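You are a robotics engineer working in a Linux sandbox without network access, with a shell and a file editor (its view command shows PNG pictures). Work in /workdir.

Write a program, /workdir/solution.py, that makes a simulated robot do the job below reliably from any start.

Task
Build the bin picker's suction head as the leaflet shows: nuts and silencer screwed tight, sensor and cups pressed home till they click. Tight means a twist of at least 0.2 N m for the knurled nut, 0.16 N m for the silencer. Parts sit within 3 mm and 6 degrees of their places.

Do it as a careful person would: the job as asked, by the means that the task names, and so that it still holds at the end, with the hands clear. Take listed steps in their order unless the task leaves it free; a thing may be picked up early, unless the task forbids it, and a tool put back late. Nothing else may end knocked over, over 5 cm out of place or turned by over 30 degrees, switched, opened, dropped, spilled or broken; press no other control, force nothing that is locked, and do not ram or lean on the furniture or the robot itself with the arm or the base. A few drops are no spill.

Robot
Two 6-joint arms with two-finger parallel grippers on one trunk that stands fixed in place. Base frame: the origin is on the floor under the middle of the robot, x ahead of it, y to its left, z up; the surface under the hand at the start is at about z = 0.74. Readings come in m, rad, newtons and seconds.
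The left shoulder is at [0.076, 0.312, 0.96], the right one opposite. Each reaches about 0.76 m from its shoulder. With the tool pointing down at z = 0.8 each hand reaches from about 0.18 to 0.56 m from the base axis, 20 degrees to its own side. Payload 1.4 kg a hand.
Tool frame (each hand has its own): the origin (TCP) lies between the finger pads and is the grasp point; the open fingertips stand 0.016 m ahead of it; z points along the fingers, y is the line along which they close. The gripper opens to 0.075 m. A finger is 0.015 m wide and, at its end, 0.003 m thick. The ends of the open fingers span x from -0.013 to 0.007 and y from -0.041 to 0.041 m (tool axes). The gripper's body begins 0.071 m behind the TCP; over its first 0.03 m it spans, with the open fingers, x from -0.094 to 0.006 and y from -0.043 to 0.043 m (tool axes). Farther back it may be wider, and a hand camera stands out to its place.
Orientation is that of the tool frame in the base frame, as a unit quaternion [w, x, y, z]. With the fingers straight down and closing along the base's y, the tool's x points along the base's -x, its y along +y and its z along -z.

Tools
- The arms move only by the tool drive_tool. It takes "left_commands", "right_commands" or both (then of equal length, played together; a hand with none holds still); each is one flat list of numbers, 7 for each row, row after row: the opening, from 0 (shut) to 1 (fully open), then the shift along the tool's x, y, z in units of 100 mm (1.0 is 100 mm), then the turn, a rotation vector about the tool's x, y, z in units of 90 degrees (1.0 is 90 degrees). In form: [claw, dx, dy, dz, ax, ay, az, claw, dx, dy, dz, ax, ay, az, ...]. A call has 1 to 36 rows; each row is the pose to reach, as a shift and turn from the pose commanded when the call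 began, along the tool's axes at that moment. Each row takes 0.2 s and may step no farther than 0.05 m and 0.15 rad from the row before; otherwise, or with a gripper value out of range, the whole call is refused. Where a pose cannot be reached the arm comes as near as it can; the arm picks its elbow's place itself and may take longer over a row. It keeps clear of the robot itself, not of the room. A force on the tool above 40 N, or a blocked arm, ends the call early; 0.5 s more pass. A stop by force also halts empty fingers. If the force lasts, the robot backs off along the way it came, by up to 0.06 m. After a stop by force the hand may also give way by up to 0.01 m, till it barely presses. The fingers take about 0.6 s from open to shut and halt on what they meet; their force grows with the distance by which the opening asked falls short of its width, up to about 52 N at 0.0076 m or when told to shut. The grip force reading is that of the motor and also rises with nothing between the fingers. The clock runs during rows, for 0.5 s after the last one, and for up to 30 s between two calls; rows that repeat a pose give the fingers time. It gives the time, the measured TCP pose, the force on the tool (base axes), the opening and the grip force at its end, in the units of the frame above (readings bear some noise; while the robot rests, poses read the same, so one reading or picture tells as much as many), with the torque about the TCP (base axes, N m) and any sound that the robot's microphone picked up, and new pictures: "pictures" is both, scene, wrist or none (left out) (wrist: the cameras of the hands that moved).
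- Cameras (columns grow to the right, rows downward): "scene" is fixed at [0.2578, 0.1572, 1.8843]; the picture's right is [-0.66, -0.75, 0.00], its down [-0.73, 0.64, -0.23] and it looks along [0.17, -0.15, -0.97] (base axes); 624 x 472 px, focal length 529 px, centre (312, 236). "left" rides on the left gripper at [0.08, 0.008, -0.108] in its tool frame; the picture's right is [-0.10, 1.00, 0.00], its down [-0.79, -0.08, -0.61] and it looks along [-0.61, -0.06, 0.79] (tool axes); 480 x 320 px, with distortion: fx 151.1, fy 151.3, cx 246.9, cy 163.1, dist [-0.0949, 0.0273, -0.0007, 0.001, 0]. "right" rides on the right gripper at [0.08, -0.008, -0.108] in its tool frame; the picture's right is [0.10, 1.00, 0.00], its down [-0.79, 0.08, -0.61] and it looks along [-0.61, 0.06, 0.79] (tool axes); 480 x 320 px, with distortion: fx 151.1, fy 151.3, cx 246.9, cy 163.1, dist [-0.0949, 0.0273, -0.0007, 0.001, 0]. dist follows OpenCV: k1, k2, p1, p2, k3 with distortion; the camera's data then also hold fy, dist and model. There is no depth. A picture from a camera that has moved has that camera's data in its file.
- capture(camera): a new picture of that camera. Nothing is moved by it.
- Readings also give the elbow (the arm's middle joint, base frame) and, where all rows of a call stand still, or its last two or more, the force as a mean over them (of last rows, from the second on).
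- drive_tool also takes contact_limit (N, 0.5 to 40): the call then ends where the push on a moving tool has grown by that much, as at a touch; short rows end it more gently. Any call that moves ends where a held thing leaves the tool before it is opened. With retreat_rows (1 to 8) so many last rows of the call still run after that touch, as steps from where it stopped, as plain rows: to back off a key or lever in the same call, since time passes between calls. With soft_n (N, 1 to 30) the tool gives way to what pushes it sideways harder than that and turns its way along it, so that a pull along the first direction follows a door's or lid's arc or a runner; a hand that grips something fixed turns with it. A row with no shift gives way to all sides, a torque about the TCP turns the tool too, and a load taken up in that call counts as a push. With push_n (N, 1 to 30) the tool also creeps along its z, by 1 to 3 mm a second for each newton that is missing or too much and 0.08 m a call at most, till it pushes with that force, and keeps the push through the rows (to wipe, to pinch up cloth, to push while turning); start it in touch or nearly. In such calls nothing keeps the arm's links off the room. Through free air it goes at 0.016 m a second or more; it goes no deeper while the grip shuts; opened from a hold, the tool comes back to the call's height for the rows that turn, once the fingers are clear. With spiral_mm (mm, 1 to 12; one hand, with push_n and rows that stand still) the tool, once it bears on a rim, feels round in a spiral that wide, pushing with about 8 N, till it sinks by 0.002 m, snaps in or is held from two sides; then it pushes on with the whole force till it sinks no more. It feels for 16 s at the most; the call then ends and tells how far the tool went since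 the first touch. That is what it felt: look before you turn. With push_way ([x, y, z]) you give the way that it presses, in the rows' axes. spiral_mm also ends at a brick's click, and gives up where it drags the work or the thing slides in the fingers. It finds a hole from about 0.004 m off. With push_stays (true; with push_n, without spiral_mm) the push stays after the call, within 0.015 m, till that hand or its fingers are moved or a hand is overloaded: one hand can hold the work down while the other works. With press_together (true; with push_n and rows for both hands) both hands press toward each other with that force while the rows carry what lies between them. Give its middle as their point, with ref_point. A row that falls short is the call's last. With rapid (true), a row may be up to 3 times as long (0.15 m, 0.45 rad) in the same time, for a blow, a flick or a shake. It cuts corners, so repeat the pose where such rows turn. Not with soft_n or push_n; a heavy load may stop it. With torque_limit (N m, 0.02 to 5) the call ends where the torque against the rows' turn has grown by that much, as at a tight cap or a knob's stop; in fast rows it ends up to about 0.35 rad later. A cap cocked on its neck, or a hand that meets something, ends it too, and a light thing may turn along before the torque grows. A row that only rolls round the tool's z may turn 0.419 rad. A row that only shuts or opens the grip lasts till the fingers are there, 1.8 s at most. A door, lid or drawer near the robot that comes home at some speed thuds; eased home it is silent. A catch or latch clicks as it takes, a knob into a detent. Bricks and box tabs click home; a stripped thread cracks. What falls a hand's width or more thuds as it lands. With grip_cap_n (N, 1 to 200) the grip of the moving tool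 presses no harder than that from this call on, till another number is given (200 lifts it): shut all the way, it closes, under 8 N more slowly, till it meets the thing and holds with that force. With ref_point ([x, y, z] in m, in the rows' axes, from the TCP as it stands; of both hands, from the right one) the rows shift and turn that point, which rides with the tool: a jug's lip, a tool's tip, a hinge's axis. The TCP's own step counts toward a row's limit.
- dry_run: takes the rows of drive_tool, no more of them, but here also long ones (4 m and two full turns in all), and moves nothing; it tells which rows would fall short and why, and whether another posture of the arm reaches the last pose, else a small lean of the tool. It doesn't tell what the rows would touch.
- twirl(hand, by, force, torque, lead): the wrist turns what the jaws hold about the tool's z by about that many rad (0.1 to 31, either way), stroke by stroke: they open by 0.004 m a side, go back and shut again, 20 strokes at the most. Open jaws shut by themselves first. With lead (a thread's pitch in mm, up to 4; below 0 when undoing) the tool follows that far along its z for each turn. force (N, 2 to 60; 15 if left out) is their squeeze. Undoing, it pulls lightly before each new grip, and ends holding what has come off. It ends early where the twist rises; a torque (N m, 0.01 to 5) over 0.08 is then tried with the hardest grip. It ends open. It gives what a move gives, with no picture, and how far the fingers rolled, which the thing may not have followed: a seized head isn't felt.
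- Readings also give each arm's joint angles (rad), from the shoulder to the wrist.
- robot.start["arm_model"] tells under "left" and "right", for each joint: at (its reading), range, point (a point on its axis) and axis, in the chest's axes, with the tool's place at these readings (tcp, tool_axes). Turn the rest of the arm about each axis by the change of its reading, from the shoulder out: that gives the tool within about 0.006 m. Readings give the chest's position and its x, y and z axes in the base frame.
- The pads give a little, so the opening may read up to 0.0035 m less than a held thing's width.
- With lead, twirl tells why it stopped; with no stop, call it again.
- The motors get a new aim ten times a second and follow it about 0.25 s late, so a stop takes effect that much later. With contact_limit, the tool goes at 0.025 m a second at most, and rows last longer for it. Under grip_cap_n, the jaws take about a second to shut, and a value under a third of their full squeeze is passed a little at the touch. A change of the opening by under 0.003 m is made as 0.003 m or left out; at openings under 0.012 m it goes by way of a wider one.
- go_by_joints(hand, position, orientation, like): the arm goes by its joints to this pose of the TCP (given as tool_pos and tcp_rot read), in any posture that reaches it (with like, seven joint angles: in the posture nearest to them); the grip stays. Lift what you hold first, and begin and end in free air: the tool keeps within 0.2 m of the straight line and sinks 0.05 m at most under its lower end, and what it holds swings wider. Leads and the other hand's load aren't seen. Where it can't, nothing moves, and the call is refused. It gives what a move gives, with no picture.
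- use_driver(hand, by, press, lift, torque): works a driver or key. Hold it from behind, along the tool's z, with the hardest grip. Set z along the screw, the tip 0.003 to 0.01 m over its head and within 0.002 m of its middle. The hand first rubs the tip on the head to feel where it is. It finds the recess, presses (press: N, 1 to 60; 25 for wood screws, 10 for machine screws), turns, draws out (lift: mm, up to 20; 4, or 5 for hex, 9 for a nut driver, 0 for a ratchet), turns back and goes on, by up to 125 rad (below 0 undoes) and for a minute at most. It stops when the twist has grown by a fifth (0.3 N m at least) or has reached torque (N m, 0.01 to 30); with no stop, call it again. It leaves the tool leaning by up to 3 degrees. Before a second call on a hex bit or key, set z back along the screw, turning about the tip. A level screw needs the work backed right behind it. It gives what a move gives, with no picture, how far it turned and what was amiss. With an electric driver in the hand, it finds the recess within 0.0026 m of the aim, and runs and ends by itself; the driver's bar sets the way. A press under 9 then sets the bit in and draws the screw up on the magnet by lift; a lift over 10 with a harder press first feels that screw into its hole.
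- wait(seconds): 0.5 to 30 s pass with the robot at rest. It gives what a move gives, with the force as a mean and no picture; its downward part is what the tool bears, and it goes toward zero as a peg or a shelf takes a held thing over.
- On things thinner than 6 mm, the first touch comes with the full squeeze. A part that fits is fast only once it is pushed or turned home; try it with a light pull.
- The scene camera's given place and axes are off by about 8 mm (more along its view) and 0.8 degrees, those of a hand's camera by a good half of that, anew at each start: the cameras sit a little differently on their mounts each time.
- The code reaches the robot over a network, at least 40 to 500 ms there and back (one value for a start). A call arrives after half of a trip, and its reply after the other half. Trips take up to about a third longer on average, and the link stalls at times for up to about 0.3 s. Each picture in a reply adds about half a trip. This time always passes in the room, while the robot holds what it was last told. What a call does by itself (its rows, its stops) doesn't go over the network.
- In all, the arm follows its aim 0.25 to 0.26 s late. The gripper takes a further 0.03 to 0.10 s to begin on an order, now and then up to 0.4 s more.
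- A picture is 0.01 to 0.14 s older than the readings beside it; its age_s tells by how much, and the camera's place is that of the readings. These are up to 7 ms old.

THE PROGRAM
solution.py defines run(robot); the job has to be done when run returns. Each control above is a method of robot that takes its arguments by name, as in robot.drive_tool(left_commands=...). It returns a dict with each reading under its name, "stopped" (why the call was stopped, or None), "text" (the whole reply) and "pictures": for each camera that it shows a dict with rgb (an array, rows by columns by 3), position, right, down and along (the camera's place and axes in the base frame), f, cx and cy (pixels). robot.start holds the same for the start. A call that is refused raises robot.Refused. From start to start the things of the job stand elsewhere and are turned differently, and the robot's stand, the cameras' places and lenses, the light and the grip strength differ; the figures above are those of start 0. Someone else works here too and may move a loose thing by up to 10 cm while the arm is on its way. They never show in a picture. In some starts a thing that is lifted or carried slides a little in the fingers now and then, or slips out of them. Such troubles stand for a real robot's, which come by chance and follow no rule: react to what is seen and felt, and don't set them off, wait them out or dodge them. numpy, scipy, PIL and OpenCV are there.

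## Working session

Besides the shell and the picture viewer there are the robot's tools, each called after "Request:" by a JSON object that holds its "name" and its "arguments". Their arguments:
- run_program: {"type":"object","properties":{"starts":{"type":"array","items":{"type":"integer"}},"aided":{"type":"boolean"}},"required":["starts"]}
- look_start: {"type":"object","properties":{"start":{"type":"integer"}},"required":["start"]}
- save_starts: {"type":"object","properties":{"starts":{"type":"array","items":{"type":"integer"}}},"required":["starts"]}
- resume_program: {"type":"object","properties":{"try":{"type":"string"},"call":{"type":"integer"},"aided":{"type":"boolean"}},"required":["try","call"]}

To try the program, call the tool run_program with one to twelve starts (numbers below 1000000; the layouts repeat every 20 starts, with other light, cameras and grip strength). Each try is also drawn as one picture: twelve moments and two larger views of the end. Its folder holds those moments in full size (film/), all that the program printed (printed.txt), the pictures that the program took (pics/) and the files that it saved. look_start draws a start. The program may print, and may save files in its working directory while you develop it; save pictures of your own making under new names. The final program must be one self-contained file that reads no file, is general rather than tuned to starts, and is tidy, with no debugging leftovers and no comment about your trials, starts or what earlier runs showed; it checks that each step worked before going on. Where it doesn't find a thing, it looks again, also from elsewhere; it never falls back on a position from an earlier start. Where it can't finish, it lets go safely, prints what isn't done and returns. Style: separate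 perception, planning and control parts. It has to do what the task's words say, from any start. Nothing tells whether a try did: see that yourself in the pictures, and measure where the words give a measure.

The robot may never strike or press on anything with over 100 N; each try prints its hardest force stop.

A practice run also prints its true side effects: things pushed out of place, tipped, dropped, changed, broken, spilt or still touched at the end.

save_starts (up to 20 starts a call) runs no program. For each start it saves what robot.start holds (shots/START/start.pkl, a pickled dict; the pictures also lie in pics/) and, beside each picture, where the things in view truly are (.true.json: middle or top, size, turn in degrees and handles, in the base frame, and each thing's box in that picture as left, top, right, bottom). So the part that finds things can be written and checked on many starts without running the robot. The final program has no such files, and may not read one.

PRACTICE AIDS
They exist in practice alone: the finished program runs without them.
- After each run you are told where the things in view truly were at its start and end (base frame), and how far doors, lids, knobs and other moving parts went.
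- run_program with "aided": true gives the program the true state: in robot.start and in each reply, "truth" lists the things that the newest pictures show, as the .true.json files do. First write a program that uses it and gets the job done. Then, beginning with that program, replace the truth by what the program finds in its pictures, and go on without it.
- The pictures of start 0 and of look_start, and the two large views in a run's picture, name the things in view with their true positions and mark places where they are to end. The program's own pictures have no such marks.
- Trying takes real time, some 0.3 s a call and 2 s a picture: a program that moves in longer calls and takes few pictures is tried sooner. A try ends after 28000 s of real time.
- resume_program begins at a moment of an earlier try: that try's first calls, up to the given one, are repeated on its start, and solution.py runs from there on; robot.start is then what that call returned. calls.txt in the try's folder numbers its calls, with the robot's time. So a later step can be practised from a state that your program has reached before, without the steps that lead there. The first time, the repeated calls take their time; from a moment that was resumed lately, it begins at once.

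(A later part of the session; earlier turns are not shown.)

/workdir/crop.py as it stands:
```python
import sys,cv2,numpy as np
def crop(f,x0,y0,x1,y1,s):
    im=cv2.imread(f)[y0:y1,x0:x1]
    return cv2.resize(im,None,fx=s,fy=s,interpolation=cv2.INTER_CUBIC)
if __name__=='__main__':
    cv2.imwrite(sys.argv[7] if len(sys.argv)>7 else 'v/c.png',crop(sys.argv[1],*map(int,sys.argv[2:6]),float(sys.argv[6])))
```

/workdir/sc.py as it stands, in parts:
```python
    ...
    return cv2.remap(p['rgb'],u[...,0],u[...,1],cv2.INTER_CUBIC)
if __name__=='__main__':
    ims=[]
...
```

View /workdir/v/c.png

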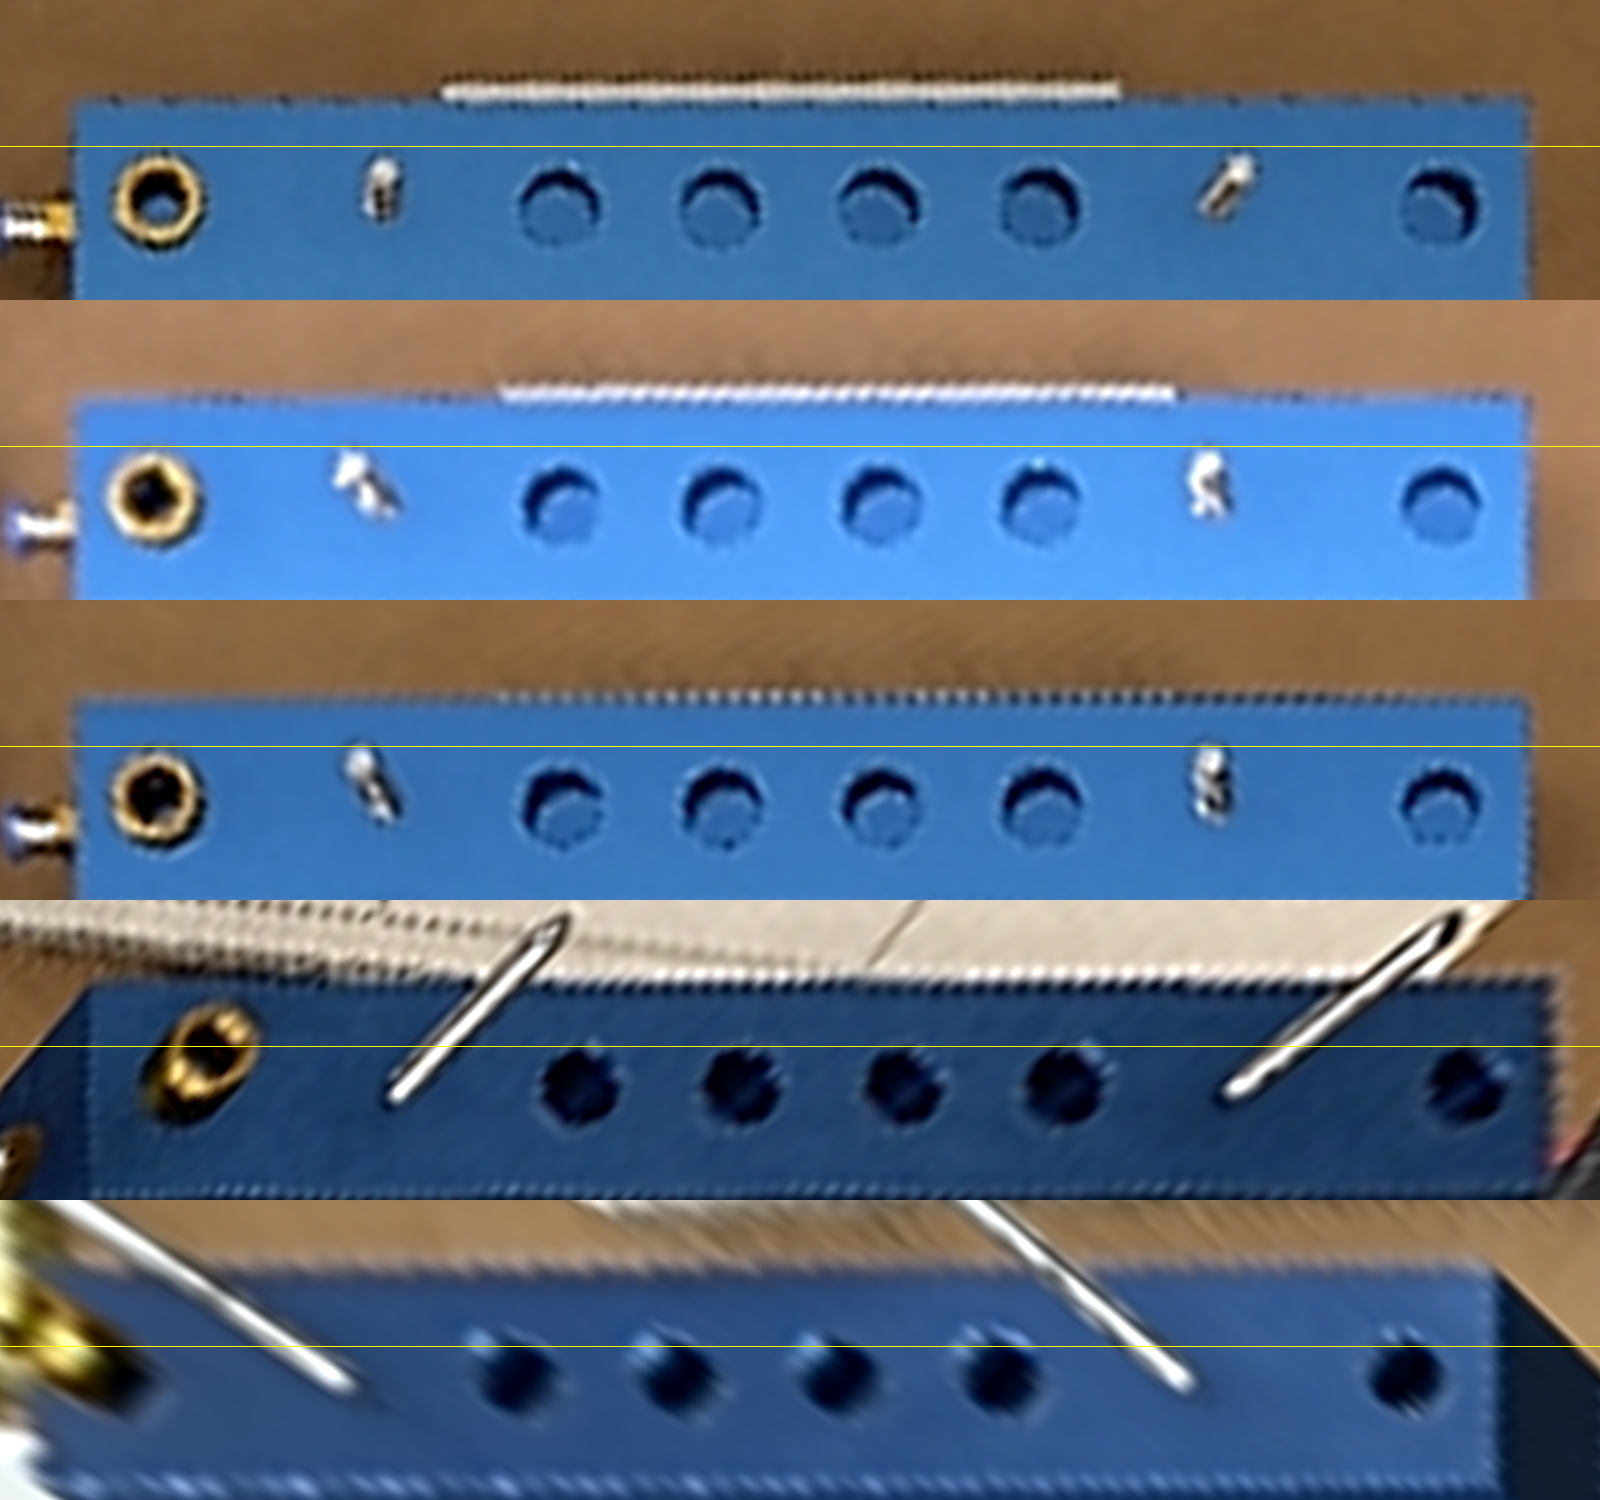

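```bash
cd /workdir; mkdir -p dev; cat > dev/base0.py <<'E'
import numpy as np, pickle, time, os
from scipy.spatial.transform import Rotation as Rot
def rv(v): return Rot.from_rotvec(v).as_matrix()
def lg(R): return Rot.from_matrix(R).as_rotvec()
def quat(q): return Rot.from_quat([q[1],q[2],q[3],q[0]]).as_matrix()
def tool(psi,th):
    return rv([0,0,np.radians(psi)])@rv([0,-np.radians(th),0])@np.diag([-1.,1,-1])
LOG=[]
class Bot:
    def __init__(s,robot):
        s.r=robot;s.last=robot.start;s.claw={'left':1.,'right':1.}
        s.cmd={h:s.pose(h) for h in('left','right')}
        LOG.append(('start',{},robot.start,None))
    def pose(s,h): return np.array(s.last[h+'_tool_pos']),quat(s.last[h+'_tcp_rot'])
    def call(s,name,tag='',**kw):
        t=time.time()
        r=getattr(s.r,name)(**kw)
        if 'left_tool_pos' in r: s.last=r
        LOG.append((name+':'+tag,kw,r,{h:(c[0].copy(),c[1].copy()) for h,c in s.cmd.items()},time.time()-t))
        return r
    def rows(s,h,poses,claws=None,tag='',**kw):
        p0,R0=s.cmd[h];out=[]
        for i,(p,R) in enumerate(poses):
            out+=[float(s.claw[h] if claws is None else claws[i])]+list(R0.T@(p-p0)*10)+list(lg(R0.T@R)/(np.pi/2))
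        if claws is not None: s.claw[h]=claws[-1]
        s.cmd[h]=(np.array(poses[-1][0]),poses[-1][1])
        return s.call('drive_tool',tag,**{h+'_commands':[float(x) for x in out]},**kw)
    def line(s,a,b,step=0.03,turn=0.12):
        w=lg(a[1].T@b[1]);n=int(max(1,np.ceil(np.linalg.norm(b[0]-a[0])/step),np.ceil(np.linalg.norm(w)/turn)))
        return [(a[0]+(b[0]-a[0])*k/n,a[1]@rv(w*k/n)) for k in range(1,n+1)]
    def go(s,h,p,R,hold=2,**kw):
        b=(np.array(p,float),R)
        return s.rows(h,s.line(s.cmd[h],b)+[b]*hold,**kw)
    def err(s,h):
        p,R=s.pose(h);c=s.cmd[h]
        return np.round((p-c[0])*1e3,1),np.round(np.degrees(lg(R@c[1].T)),2)
def save(): pickle.dump(LOG,open('log.pkl','wb'))
E
cat > dev/x1.py <<'E'
def run(robot):
    print(os.getcwd(),[a for a in dir(robot) if a[0]!='_'])
    b=Bot(robot)
    try:
        def shot(h,p,psi,th,pics='wrist'):
            r=b.go(h,p,tool(psi,th),pictures=pics,tag='shot')
            print(h,p,psi,th,*b.err(h),r['stopped'],r[h+'_wrist_force'],r[h+'_moment'],r['time_s'],round(LOG[-1][-1],2))
            return r
        b.go('left',[0.3,0.42,0.98],tool(0,0))
        r=shot('right',[0.42,-0.3,0.92],0,20,'both');print(r['text']);print(r.keys())
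        for a in [([0.476,-0.35,0.83],0,0),([0.476,-0.306,0.82],0,20),([0.476,-0.222,0.82],20,35),([0.476,-0.18,0.80],30,35),([0.56,-0.25,0.86],0,25),([0.581,-0.305,0.81],0,25),
                  ([0.52,-0.2,0.90],20,20),([0.566,-0.11,0.86],20,25),([0.566,-0.05,0.87],25,30),([0.566,-0.01,0.85],30,35),([0.566,0.07,0.86],35,45),([0.566,0.11,0.85],38,48),([0.48,0.0,0.92],20,20),([0.43,-0.03,0.82],20,10),([0.40,-0.03,0.92],0,0)]:
            shot('right',*a,'both' if a[0][1] in(-0.18,0.11) else 'wrist')
        b.go('right',[0.3,-0.42,0.98],tool(0,0))
        for a in [([0.42,0.4,0.92],0,20),([0.476,0.416,0.83],0,0),([0.476,0.354,0.81],0,25),([0.476,0.292,0.81],-20,35),([0.56,0.36,0.86],0,25),([0.581,0.405,0.82],0,25),
                  ([0.52,0.3,0.90],-20,20),([0.566,0.21,0.85],-10,15),([0.566,0.153,0.87],-15,25),([0.566,0.07,0.85],-25,35),([0.566,-0.01,0.85],-30,40),([0.48,0.1,0.92],-20,20),([0.43,0.13,0.80],-20,10),([0.40,0.13,0.92],0,0)]:
            shot('left',*a,'both' if a[0][1] in(0.292,-0.01) else 'wrist')
        for c in (0.7,0.4,0.0,1.0):
            r=b.rows('left',[b.cmd['left']]*3,[c]*3,pictures='wrist',tag='claw');print(c,r['left_width'],r['left_finger_force'],r['time_s'])
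        r=robot.capture(camera='left');print(r.keys(),r['text'])
    finally: save()
E
cat dev/base0.py dev/x1.py > solution.py
```

```text
(no output)
```

Request:
{"name": "run_program", "arguments": {"starts": [10], "aided": true}}

```text
start 10: the program ran to its end; ended at 69 s after 37 calls; force stops 0; side effects: none; picture: runs/003_start10/film.png
truly, at the start (base frame, m): filter cartridge middle [0.476, -0.18, 0.757], turned -90.0 degrees; filter cartridge middle [0.476, -0.264, 0.757], turned -90.0 degrees; filter cartridge middle [0.476, -0.306, 0.757], turned -90.0 degrees; filter cartridge middle [0.476, -0.39, 0.757], turned -90.0 degrees; ejector nozzle middle [0.476, -0.222, 0.764], turned -90.0 degrees; gasket middle [0.581, -0.305, 0.756], turned -90.0 degrees; cup plate middle [0.581, 0.405, 0.769], turned -90.0 degrees; knurled nut middle [0.41, 0.049, 0.748], turned -75.0 degrees; knurled nut middle [0.492, 0.157, 0.748], turned -123.0 degrees; silencer middle [0.478, -0.027, 0.758], turned -58.0 degrees; proximity sensor middle [0.476, -0.348, 0.766], turned -90.0 degrees; large suction cup middle [0.476, 0.478, 0.763], turned -90.0 degrees; small suction cup middle [0.476, 0.416, 0.763], turned -90.0 degrees; small suction cup middle [0.476, 0.292, 0.763], turned -90.0 degrees; large suction cup middle [0.476, 0.354, 0.763], turned -90.0 degrees
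truly, at the end (base frame, m): filter cartridge middle [0.476, -0.18, 0.757], turned -90.0 degrees; filter cartridge middle [0.476, -0.264, 0.757], turned -90.0 degrees; filter cartridge middle [0.476, -0.306, 0.757], turned -90.0 degrees; filter cartridge middle [0.476, -0.39, 0.757], turned -90.0 degrees; ejector nozzle middle [0.476, -0.222, 0.764], turned -90.0 degrees; gasket middle [0.581, -0.305, 0.756], turned -90.0 degrees; cup plate middle [0.581, 0.405, 0.769], turned -90.0 degrees; knurled nut middle [0.41, 0.049, 0.748], turned -75.0 degrees; knurled nut middle [0.492, 0.157, 0.748], turned -123.0 degrees; silencer middle [0.478, -0.027, 0.758], turned -58.0 degrees; proximity sensor middle [0.476, -0.348, 0.766], turned -90.0 degrees; large suction cup middle [0.476, 0.478, 0.763], turned -90.0 degrees; small suction cup middle [0.476, 0.416, 0.763], turned -90.0 degrees; small suction cup middle [0.476, 0.292, 0.763], turned -90.0 degrees; large suction cup middle [0.476, 0.354, 0.763], turned -90.0 degrees; leaflet middle [0.762, 0.02, 0.873], turned -97.0 degrees
 30 35 [ 0.8 -0.8  4.4] [ 0.18 -0.36 -0.21] None [0.3, -0.5, -0.1] [0.0, 0.0, -0.05] 23.2 1.61
right [0.566, 0.07, 0.86] 35 45 [-0.2 -1.2  2.6] [-0.09  0.08  0.13] None [-0.9, -0.2, 0.1] [-0.02, 0.03, 0.03] 24.9 1.84
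right [0.566, 0.11, 0.85] 38 48 [ 0.2 -1.3  1.7] [-0.    0.07 -0.16] None [1.3, 0.5, 0.5] [-0.03, 0.04, -0.03] 26.3 2.09
right [0.48, 0.0, 0.92] 20 20 [-0.6  0.4 -2.2] [-0.12  0.33  0.23] None [0.8, 1.4, 0.1] [-0.01, 0.01, 0.01] 28.6 2.01
right [0.43, -0.03, 0.82] 20 10 [2.3 1.4 2.7] [ 0.09 -0.58 -0.01] None [2.1, 1.0, 0.6] [-0.04, -0.04, 0.03] 30.5 1.93
right [0.4, -0.03, 0.92] 0 0 [-0.2  0.1  1.3] [-0.23 -0.11  0.34] None [-1.0, 0.3, 0.1] [0.0, -0.01, 0.01] 32.3 1.97
left [0.42, 0.4, 0.92] 0 20 [0.9 1.9 1.4] [ 0.34 -0.04  0.06] None [-0.7, 0.8, -0.2] [0.01, 0.01, -0.05] 38.1 2.02
left [0.476, 0.416, 0.83] 0 0 [0.5 0.5 0.2] [-0.23  0.   -0.11] None [-2.5, 0.1, -0.9] [-0.03, -0.05, -0.04] 40.0 2.29
left [0.476, 0.354, 0.81] 0 25 [-0.6  1.8 -1.3] [ 0.16  0.4  -0.2 ] None [1.0, 2.1, -0.3] [-0.05, 0.01, -0.04] 41.8 1.69
left [0.476, 0.292, 0.81] -20 35 [ 0.1  1.9 -1.4] [0.13 0.5  0.33] None [2.0, 1.4, -0.2] [-0.02, 0.01, 0.05] 43.6 2.22
left [0.56, 0.36, 0.86] 0 25 [-0.1 -1.   1.9] [-0.04 -0.54 -0.36] None [-9.8, -2.2, -0.7] [0.0, -0.05, 0.04] 45.5 2.34
left [0.581, 0.405, 0.82] 0 25 [-1.  -0.4  2.2] [ 0.31 -0.29  0.19] None [-3.4, -1.3, 0.4] [0.04, -0.01, 0.05] 47.2 1.68
left [0.52, 0.3, 0.9] -20 20 [ 0.1  1.  -2.1] [-0.13  0.28  0.44] None [0.9, 0.3, 0.0] [-0.01, -0.05, 0.02] 49.2 2.19
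left [0.566, 0.21, 0.85] -10 15 [0.1 0.2 3.4] [-0.33 -0.43 -0.11] None [-3.1, 0.4, -0.6] [-0.02, -0.04, 0.0] 51.0 2.14
left [0.566, 0.153, 0.87] -15 25 [-0.2  1.6 -3.4] [0.09 0.53 0.05] None [-1.0, 0.2, -0.6] [0.01, -0.02, -0.04] 52.7 1.59
left [0.566, 0.07, 0.85] -25 35 [ 0.3  1.4 -0.8] [0.18 0.17 0.34] None [2.1, -0.5, -0.2] [0.05, -0.03, 0.03] 54.3 1.55
left [0.566, -0.01, 0.85] -30 40 [0.4 1.  1.8] [-0.15 -0.06 -0.15] None [-2.6, 2.1, -0.4] [-0.02, -0.03, -0.01] 56.0 2.31
left [0.48, 0.1, 0.92] -20 20 [-0.3 -0.3 -2.9] [ 0.23  0.31 -0.21] None [1.9, -0.9, -0.3] [0.02, -0.02, -0.02] 58.3 1.94
left [0.43, 0.13, 0.8] -20 10 [1.8 0.  2.3] [ 0.08 -0.15  0.24] None [3.4, -1.6, -0.7] [-0.01, 0.01, 0.05] 60.3 1.95
left [0.4, 0.13, 0.92] 0 0 [-0.7  0.2 -1.8] [ 0.46  0.11 -0.34] None [0.3, 0.5, -1.2] [0.01, 0.02, -0.03] 62.4 1.84
0.7 0.0529 0.0 63.8
0.4 0.03 0.1 65.2
0.0 0.0 46.3 66.7
1.0 0.075 0.1 68.3
dict_keys(['stopped', 'text', 'taken', 'truth', 'pictures']) taken
```

```bash
cd /workdir; ls runs/003_start10 runs/003_start10/film; ls runs/003_start10/pics | head; head -c 3500 runs/003_start10/printed.txt; head -5 runs/003_start10/calls.txt | cut -c1-300
```

```text
runs/003_start10:
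calls.txt
film
film.png
log.pkl
pics
printed.txt
solution.py

runs/003_start10/film:
00_0s.png
01_5s.png
02_12s.png
03_18s.png
04_23s.png
05_32s.png
06_38s.png
07_49s.png
08_54s.png
09_56s.png
10_68s.png
11_69s.png
000_left.json
000_left.png
000_right.json
000_right.png
000_scene.json
000_scene.png
002_right.json
002_right.png
002_scene.json
002_scene.png
/workdir/runs/003_start10 ['Refused', 'start']
right [0.42, -0.3, 0.92] 0 20 [ 0.8 -0.2  2.7] [ 0.23 -0.04  0.04] None [-0.7, -0.3, 0.2] [0.03, 0.01, -0.01] 5.4 3.02
time_s: 5.4
left_tool_pos: [0.2996, 0.4206, 0.9805]
left_tcp_rot: [-0.002, -0.001, 1.0, 0.003]
left_wrist_force: [-0.3, -0.6, -0.4]
left_mean force: [-1.03, -0.76, -0.3]
left_moment: [0.04, 0.0, 0.01]
left_width: 0.075
left_finger_force: 0.0
left_joint angles: [-0.4, 0.136, 0.0, 1.679, 1.326, 1.578, -0.396]
left_elbow: [0.1117, 0.322, 1.2218]
right_tool_pos: [0.4208, -0.3002, 0.9227]
right_tcp_rot: [0.174, 0.0, 0.985, 0.002]
right_wrist_force: [-0.7, -0.3, 0.2]
right_mean force: [-1.48, -0.19, 0.79]
right_moment: [0.03, 0.01, -0.01]
right_width: 0.075
right_finger_force: 0.1
right_joint angles: [-0.002, 0.202, 0.0, 1.827, 0.759, 1.567, -0.002]
right_elbow: [0.1332, -0.3001, 1.219]
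right joints allow a turn about the tool's z of: [2.094, -2.094]
chest position: [0.0002, -0.0, 0.9599]
chest axes: [[1.0, 0.0, 0.0], [0.0, 1.0, 0.0], [0.0, 0.0, 1.0]]
dict_keys(['stopped', 'text', 'time_s', 'left_tool_pos', 'left_tcp_rot', 'left_wrist_force', 'left_mean force', 'left_moment', 'left_width', 'left_finger_force', 'left_joint angles', 'left_elbow', 'right_tool_pos', 'right_tcp_rot', 'right_wrist_force', 'right_mean force', 'right_moment', 'right_width', 'right_finger_force', 'right_joint angles', 'right_elbow', "right joints allow a turn about the tool's z of", 'chest position', 'chest axes', 'truth', 'pictures'])
right [0.476, -0.35, 0.83] 0 0 [-1.1  0.8  1.1] [0.11 0.11 0.11] None [-2.3, -0.2, 0.5] [-0.01, 0.02, -0.02] 7.2 1.82
right [0.476, -0.306, 0.82] 0 20 [ 0.6 -0.6 -2.5] [-0.11  0.19 -0.02] None [1.5, -0.1, -0.3] [0.0, 0.02, 0.03] 8.9 1.68
right [0.476, -0.222, 0.82] 20 35 [ 1.  -1.1 -0.7] [-0.19  0.01 -0.26] None [2.0, 0.1, -0.6] [0.0, 0.06, -0.03] 10.7 2.02
right [0.476, -0.18, 0.8] 30 35 [ 1.1 -0.7  1.6] [-0.08 -0.09 -0.01] None [-0.3, 0.5, 1.7] [0.0, 0.04, 0.02] 12.2 2.5
right [0.56, -0.25, 0.86] 0 25 [0.4 1.6 2.3] [-0.12 -0.29  0.56] None [-1.4, 0.2, -0.2] [-0.02, 0.0, 0.03] 14.2 2.02
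right [0.581, -0.305, 0.81] 0 25 [-0.8  0.2  3. ] [-0.27 -0.18  0.17] None [-2.3, 0.2, 1.1] [-0.03, 0.03, -0.02] 15.9 1.76
right [0.52, -0.2, 0.9] 20 20 [-0.5 -0.5 -1.8] [-0.2  0.1 -0.4] None [0.5, 0.4, -0.4] [0.0, -0.04, 0.0] 18.1 2.07
right [0.566, -0.11, 0.86] 20 25 [-0.4 -1.1  2.7] [-0.03  0.03 -0.19] None [-2.9, -1.6, 0.5] [-0.02, 0.03, 0.0] 20.2 2.13
right [0.566, -0.05, 0.87] 25 30 [-1.1 -0.4  2.1] [ 0.01  0.11 -0.13] None [-2.4, -1.6, -0.1] [-0.01, 0.02, 0.03] 21.8 1.71
right [0.566, -0.01, 0.85] 30 35 [ 0.8 -0.8  4.4] [ 0.18 -0.36 -0.21] None [0.3, -0.5, -0.1] [0.0, 0.0, -0.05] 23.2 1.61
right [0.566, 0.07, 0.86] 35 45 [-0.2 -1.2  2.6] [-0.09  0.08  0.13] None [-0.9, -0.2, 0.1] [-0.02, 0.03, 0.03] 24.9 1.84
right [0.566, 0.11, 0.85] 38 48 [ 0.2 -1.3  1.7] [-0.    0.07 -0.16] None [1.3, 0.5, 0.5] [-0.03, 0.04, -0.03] 26.3 2.09
right [0.48, 0.0, 0.92] 20 20 [-0.6  0.4 -2.2] [-0.12  0.33  0.23] None [0.8, 1.4, 0.1] [-0.01, 0.01, 0.01] 28.6 2.01
right [0.43, -0.03, 0.82] 20 10 [2.3 1.4 2.7] [ 0.09 -0.58 -0.01] None [2.1, 1.0, 0.6] [-0.04, -0.04, 0.03] 30.5 1.93
right [0.4, -0.03, 0.92] 0 0 [-0.2  0.1  1.3] [-0.23 -0.11  0.34] None [-1.0, 0.3, 0.1] [0.0, -0.01, 0.01] 32.3 1.97
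left [0.42, 0.4, 0.92] 0 20 [0.9 1.9 1.4] [ 0.34 -0.04  0.06] None [-0.7, 0.8, -0.2] [0.01, 0.01, -0.05] 38.1 2.02
left [0.476, 0.416, 0.83] 0 0 [0.5 0.5 0.2] [-0.23  0.   -0.11] None [-2.5, 0.1, -0.9] [-0.03, -0.1 2.8 s drive_tool
2 5.4 s drive_tool
3 7.2 s drive_tool
4 8.9 s drive_tool
5 10.7 s drive_tool
```

View /workdir/runs/003_start10/film.png

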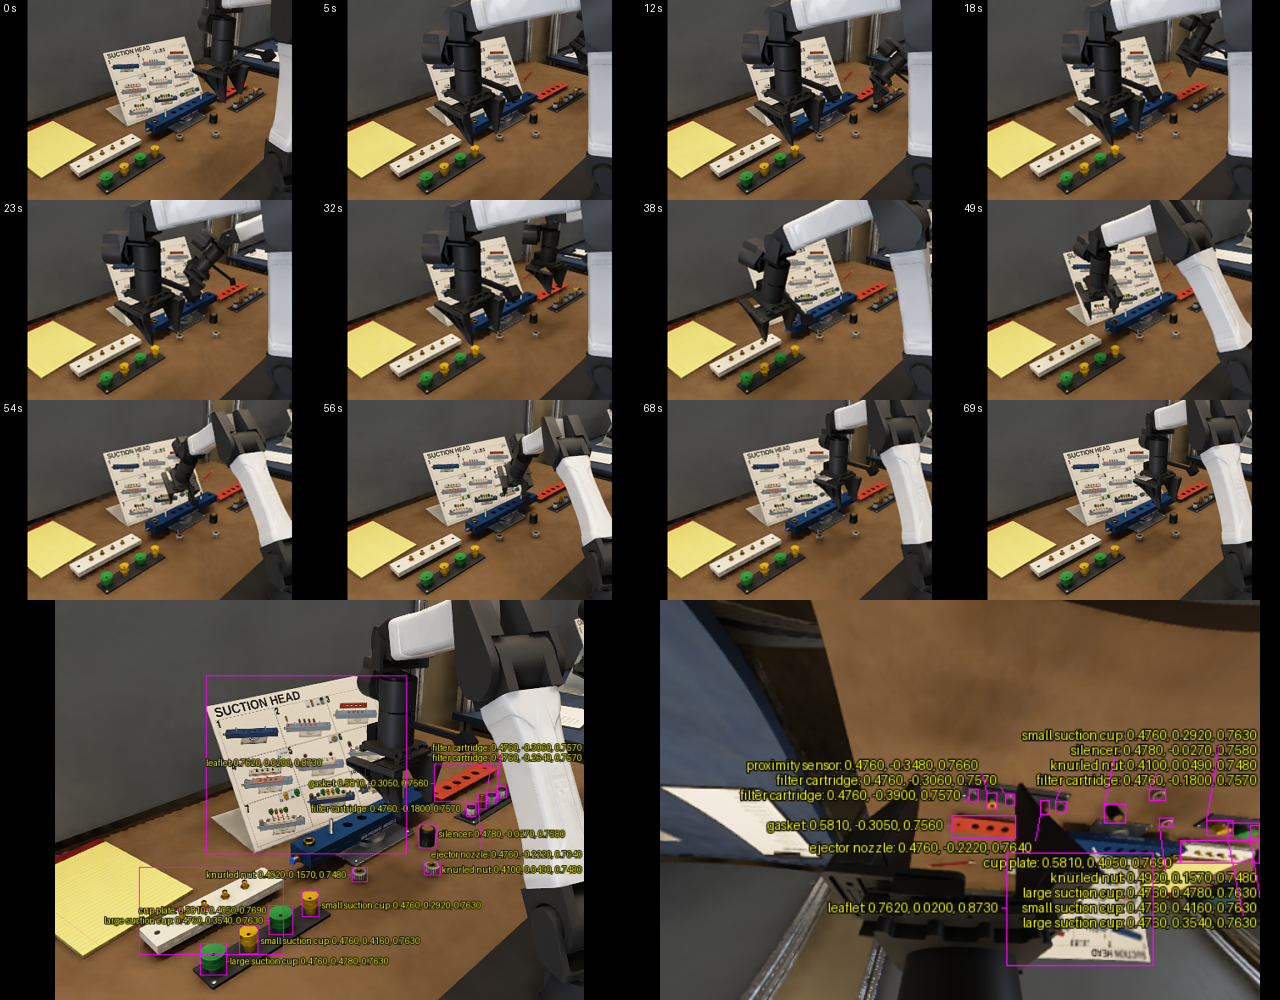

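```bash
cd /workdir; cat > sheet.py <<'E'
import sys,cv2,numpy as np,glob
def sheet(fs,out='v/c.png',cols=3,s=1.3,box=None):
    ims=[]
    for f in fs:
        im=cv2.imread(f)
        if 'scene' not in f: im=im[::-1,::-1]
        if box: im=im[box[1]:box[3],box[0]:box[2]]
        im=cv2.resize(np.ascontiguousarray(im),None,fx=s,fy=s,interpolation=cv2.INTER_CUBIC)
        if ims and im.shape!=ims[0].shape: im=cv2.resize(im,ims[0].shape[1::-1])
        cv2.putText(im,f.split('/')[-1][:-4],(3,14),0,0.5,(0,255,255),1);ims.append(im)
    while len(ims)%cols: ims.append(ims[0]*0)
    cv2.imwrite(out,np.vstack([np.hstack(ims[i:i+cols]) for i in range(0,len(ims),cols)]))
if __name__=='__main__':
    d=sys.argv[1];cols=int(sys.argv[2]);s=float(sys.argv[3]);box=eval(sys.argv[4])
    fs=[f for a in sys.argv[5:] for f in sorted(glob.glob(f'{d}/pics/{a}*.png'))]
    sheet(fs,'v/c.png',cols,s,box)
E
python3 sheet.py runs/003_start10 3 1.3 None 003_r 005_r 006_r 008_r 010_r 012_r 014_r 016_r 021_l 024_l 026_l 029_l
```

```text
(no output)
```

View /workdir/v/c.png

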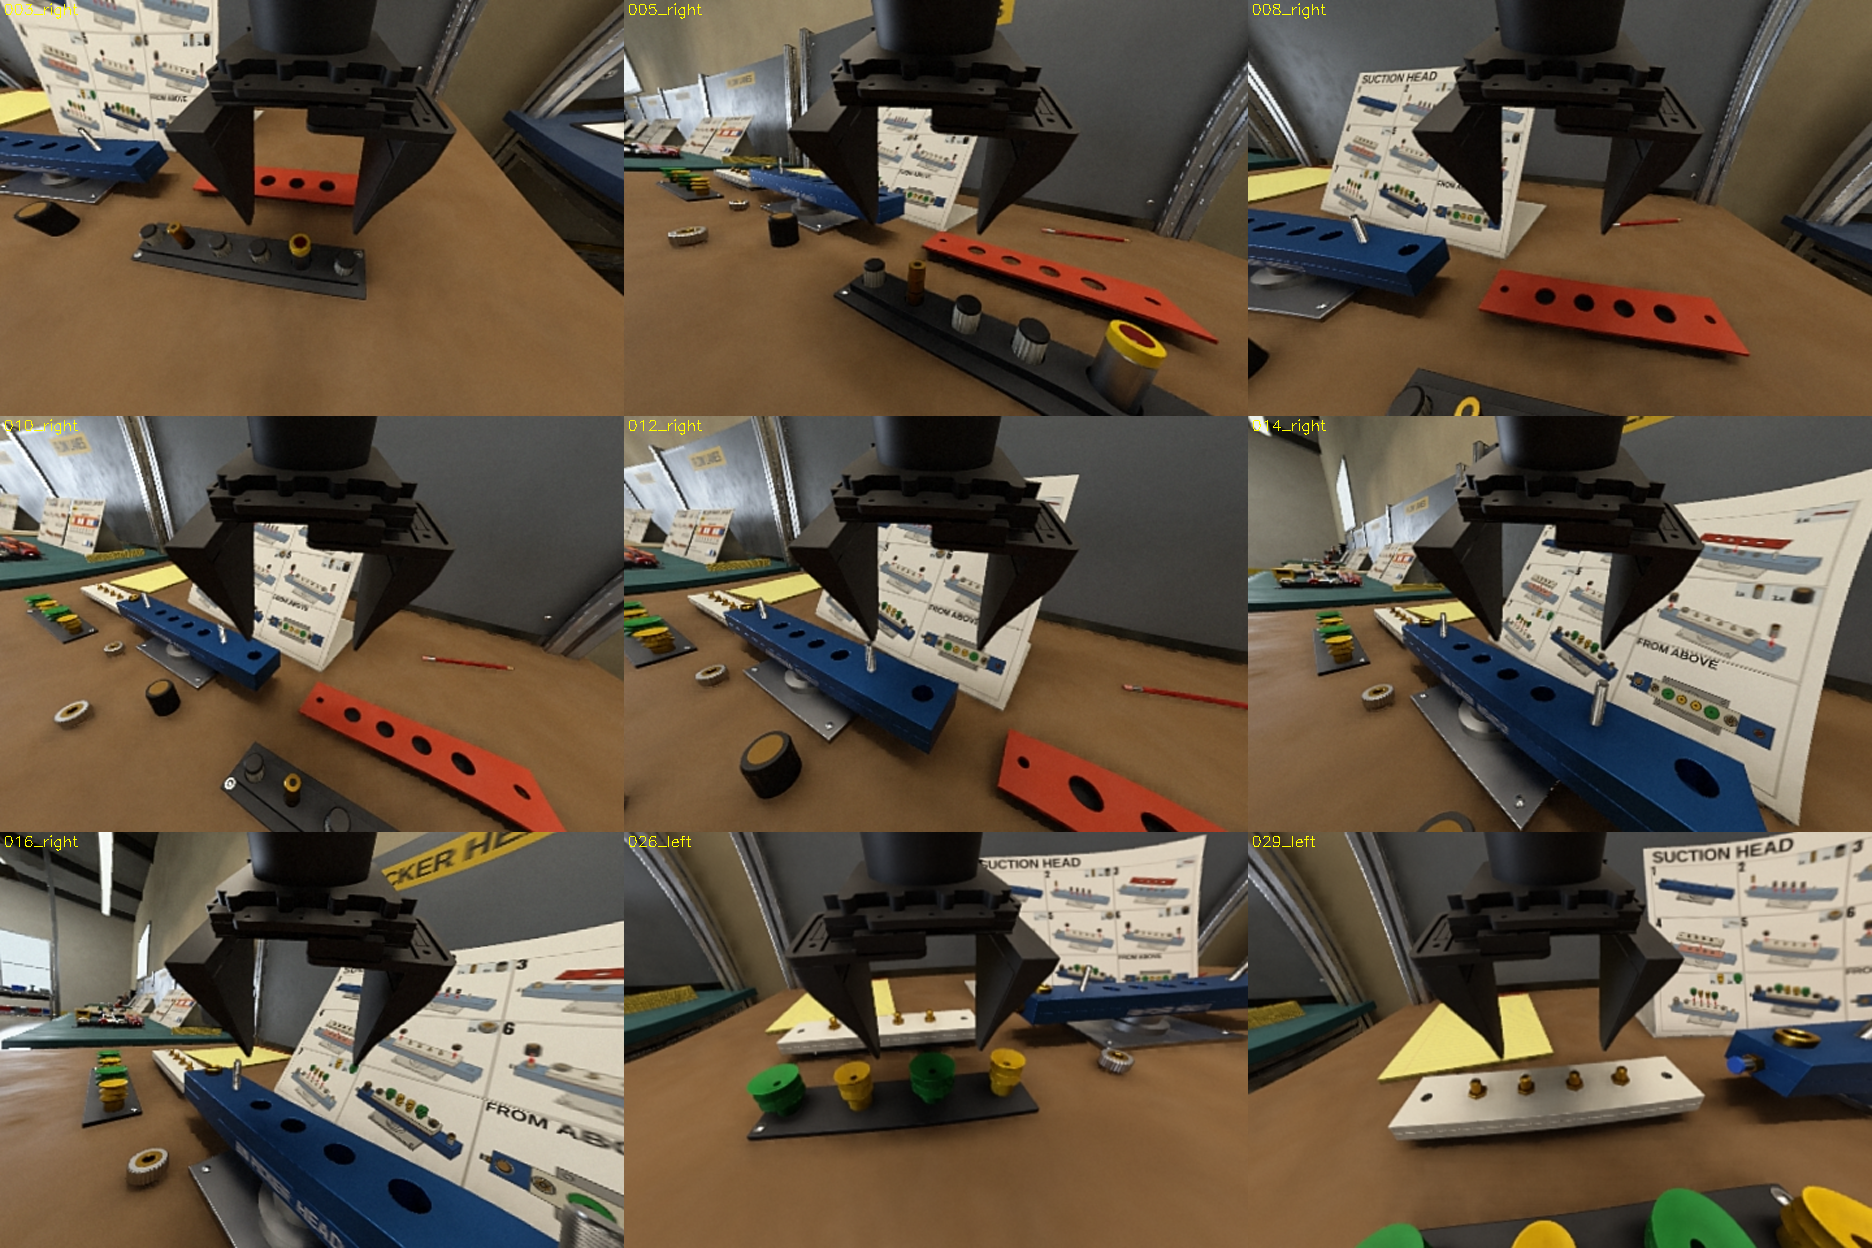

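```bash
cd /workdir; python3 - <<'E'
import cv2,numpy as np
def c(f,x0,y0,x1,y1,s):
    im=cv2.imread('runs/003_start10/pics/'+f+'.png')[::-1,::-1][y0:y1,x0:x1]
    return cv2.resize(np.ascontiguousarray(im),None,fx=s,fy=s,interpolation=cv2.INTER_CUBIC)
a=c('005_right',150,170,450,320,5)
b=c('026_left',85,120,385,250,5)
d=c('029_left',150,130,450,250,5)
cv2.imwrite('v/c.png',np.clip(255*(np.vstack([a,b,d])/255.)**0.75,0,255).astype(np.uint8))
E
ls runs/003_start10/pics | grep png | tr '\n' ' '
```

```text
000_left.png 000_right.png 000_scene.png 002_right.png 002_scene.png 003_right.png 004_right.png 005_right.png 007_right.png 007_scene.png 008_right.png 009_right.png 010_right.png 012_right.png 013_right.png 014_right.png 016_right.png 017_right.png 017_scene.png 018_right.png 019_right.png 020_right.png 023_left.png 025_left.png 026_left.png 027_left.png 027_scene.png 028_left.png 029_left.png 030_left.png 032_left.png 033_left.png 034_left.png 036_left.png 036_scene.png 037_left.png 038_left.png 039_left.png 041_left.png 042_left.png 043_left.png 044_left.png 046_left.png 
```

View /workdir/v/c.png

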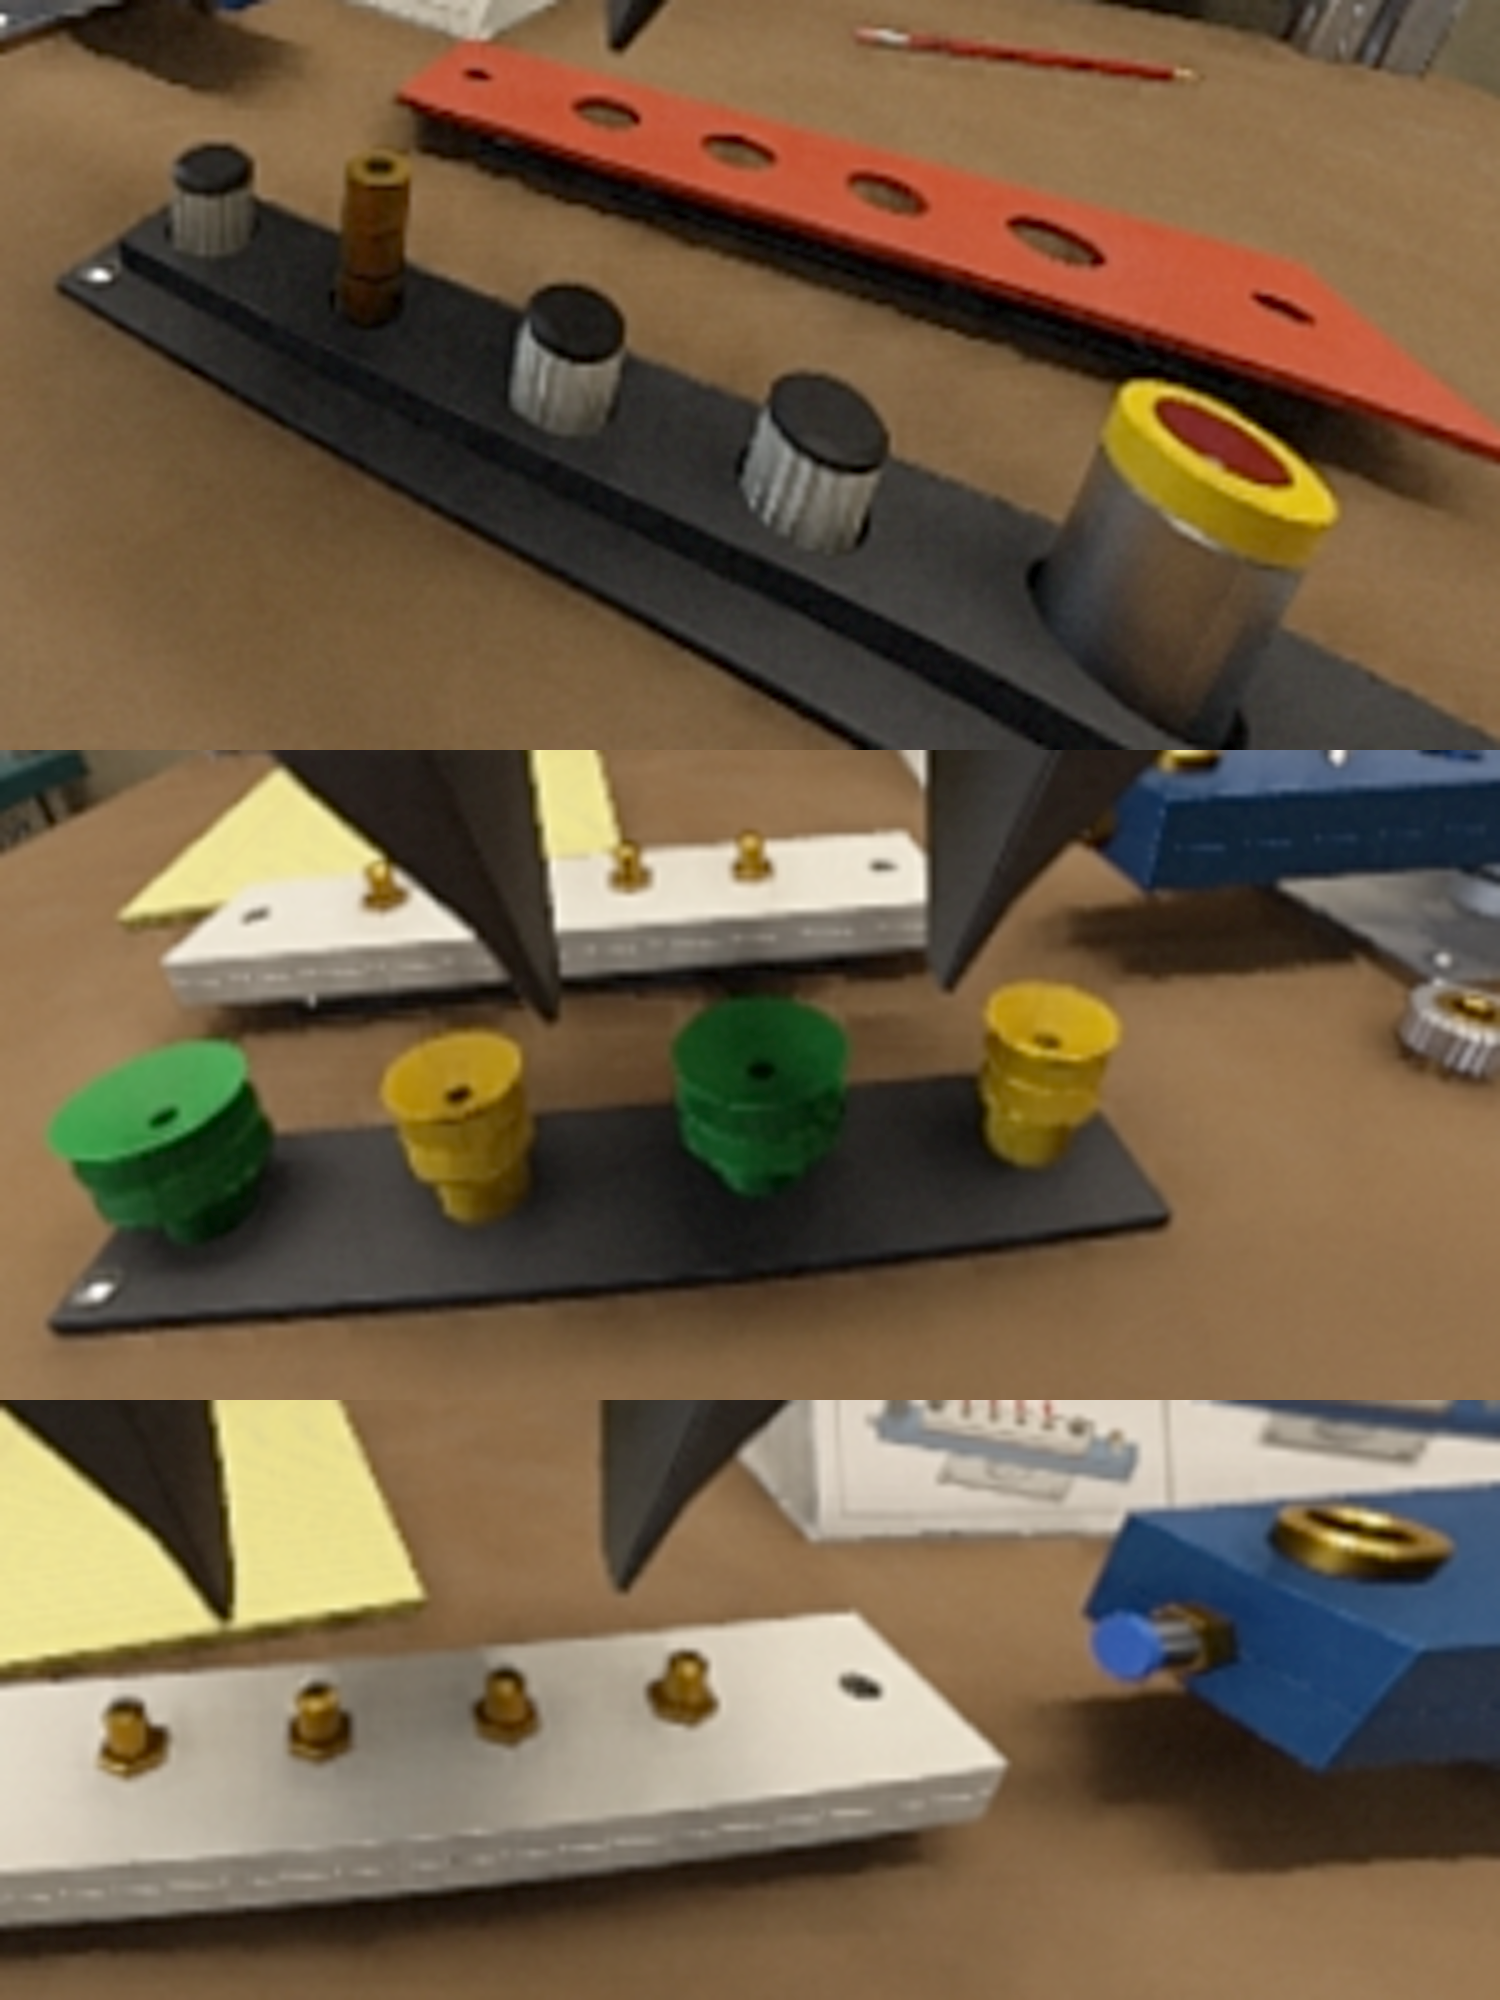

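```bash
cd /workdir; python3 - <<'E'
import cv2,numpy as np
def c(f,x0,y0,x1,y1,s):
    im=cv2.imread('runs/003_start10/pics/'+f+'.png')[y0:y1,x0:x1]
    im=cv2.resize(np.ascontiguousarray(im),None,fx=s,fy=s,interpolation=cv2.INTER_CUBIC)
    im=np.clip(300*(im/255.)**0.6,0,255).astype(np.uint8)
    for x in range(x0,x1,20): cv2.line(im,(int((x-x0+.5)*s),0),(int((x-x0+.5)*s),8),(0,255,255));cv2.putText(im,str(x),(int((x-x0)*s),20),0,0.4,(0,255,255))
    for y in range(y0,y1,20): cv2.line(im,(0,int((y-y0+.5)*s)),(8,int((y-y0+.5)*s)),(0,255,255));cv2.putText(im,str(y),(10,int((y-y0)*s)+6),0,0.4,(0,255,255))
    return im
a=[c(f,120,120,380,300,3.5) for f in('039_left','042_left','043_left','020_right')]
from crop import crop
b=crop('shots/18/pics/000_scene.png',240,40,500,270,3.5);b=np.clip(300*(b/255.)**0.5,0,255).astype(np.uint8)
d=crop('shots/15/pics/000_scene.png',60,0,320,230,3.5);d=np.clip(300*(d/255.)**0.5,0,255).astype(np.uint8)
cv2.imwrite('v/c.png',np.vstack([np.hstack(a[:2]),np.hstack(a[2:]),np.hstack([b,d])]))
E
```

```text
(no output)
```

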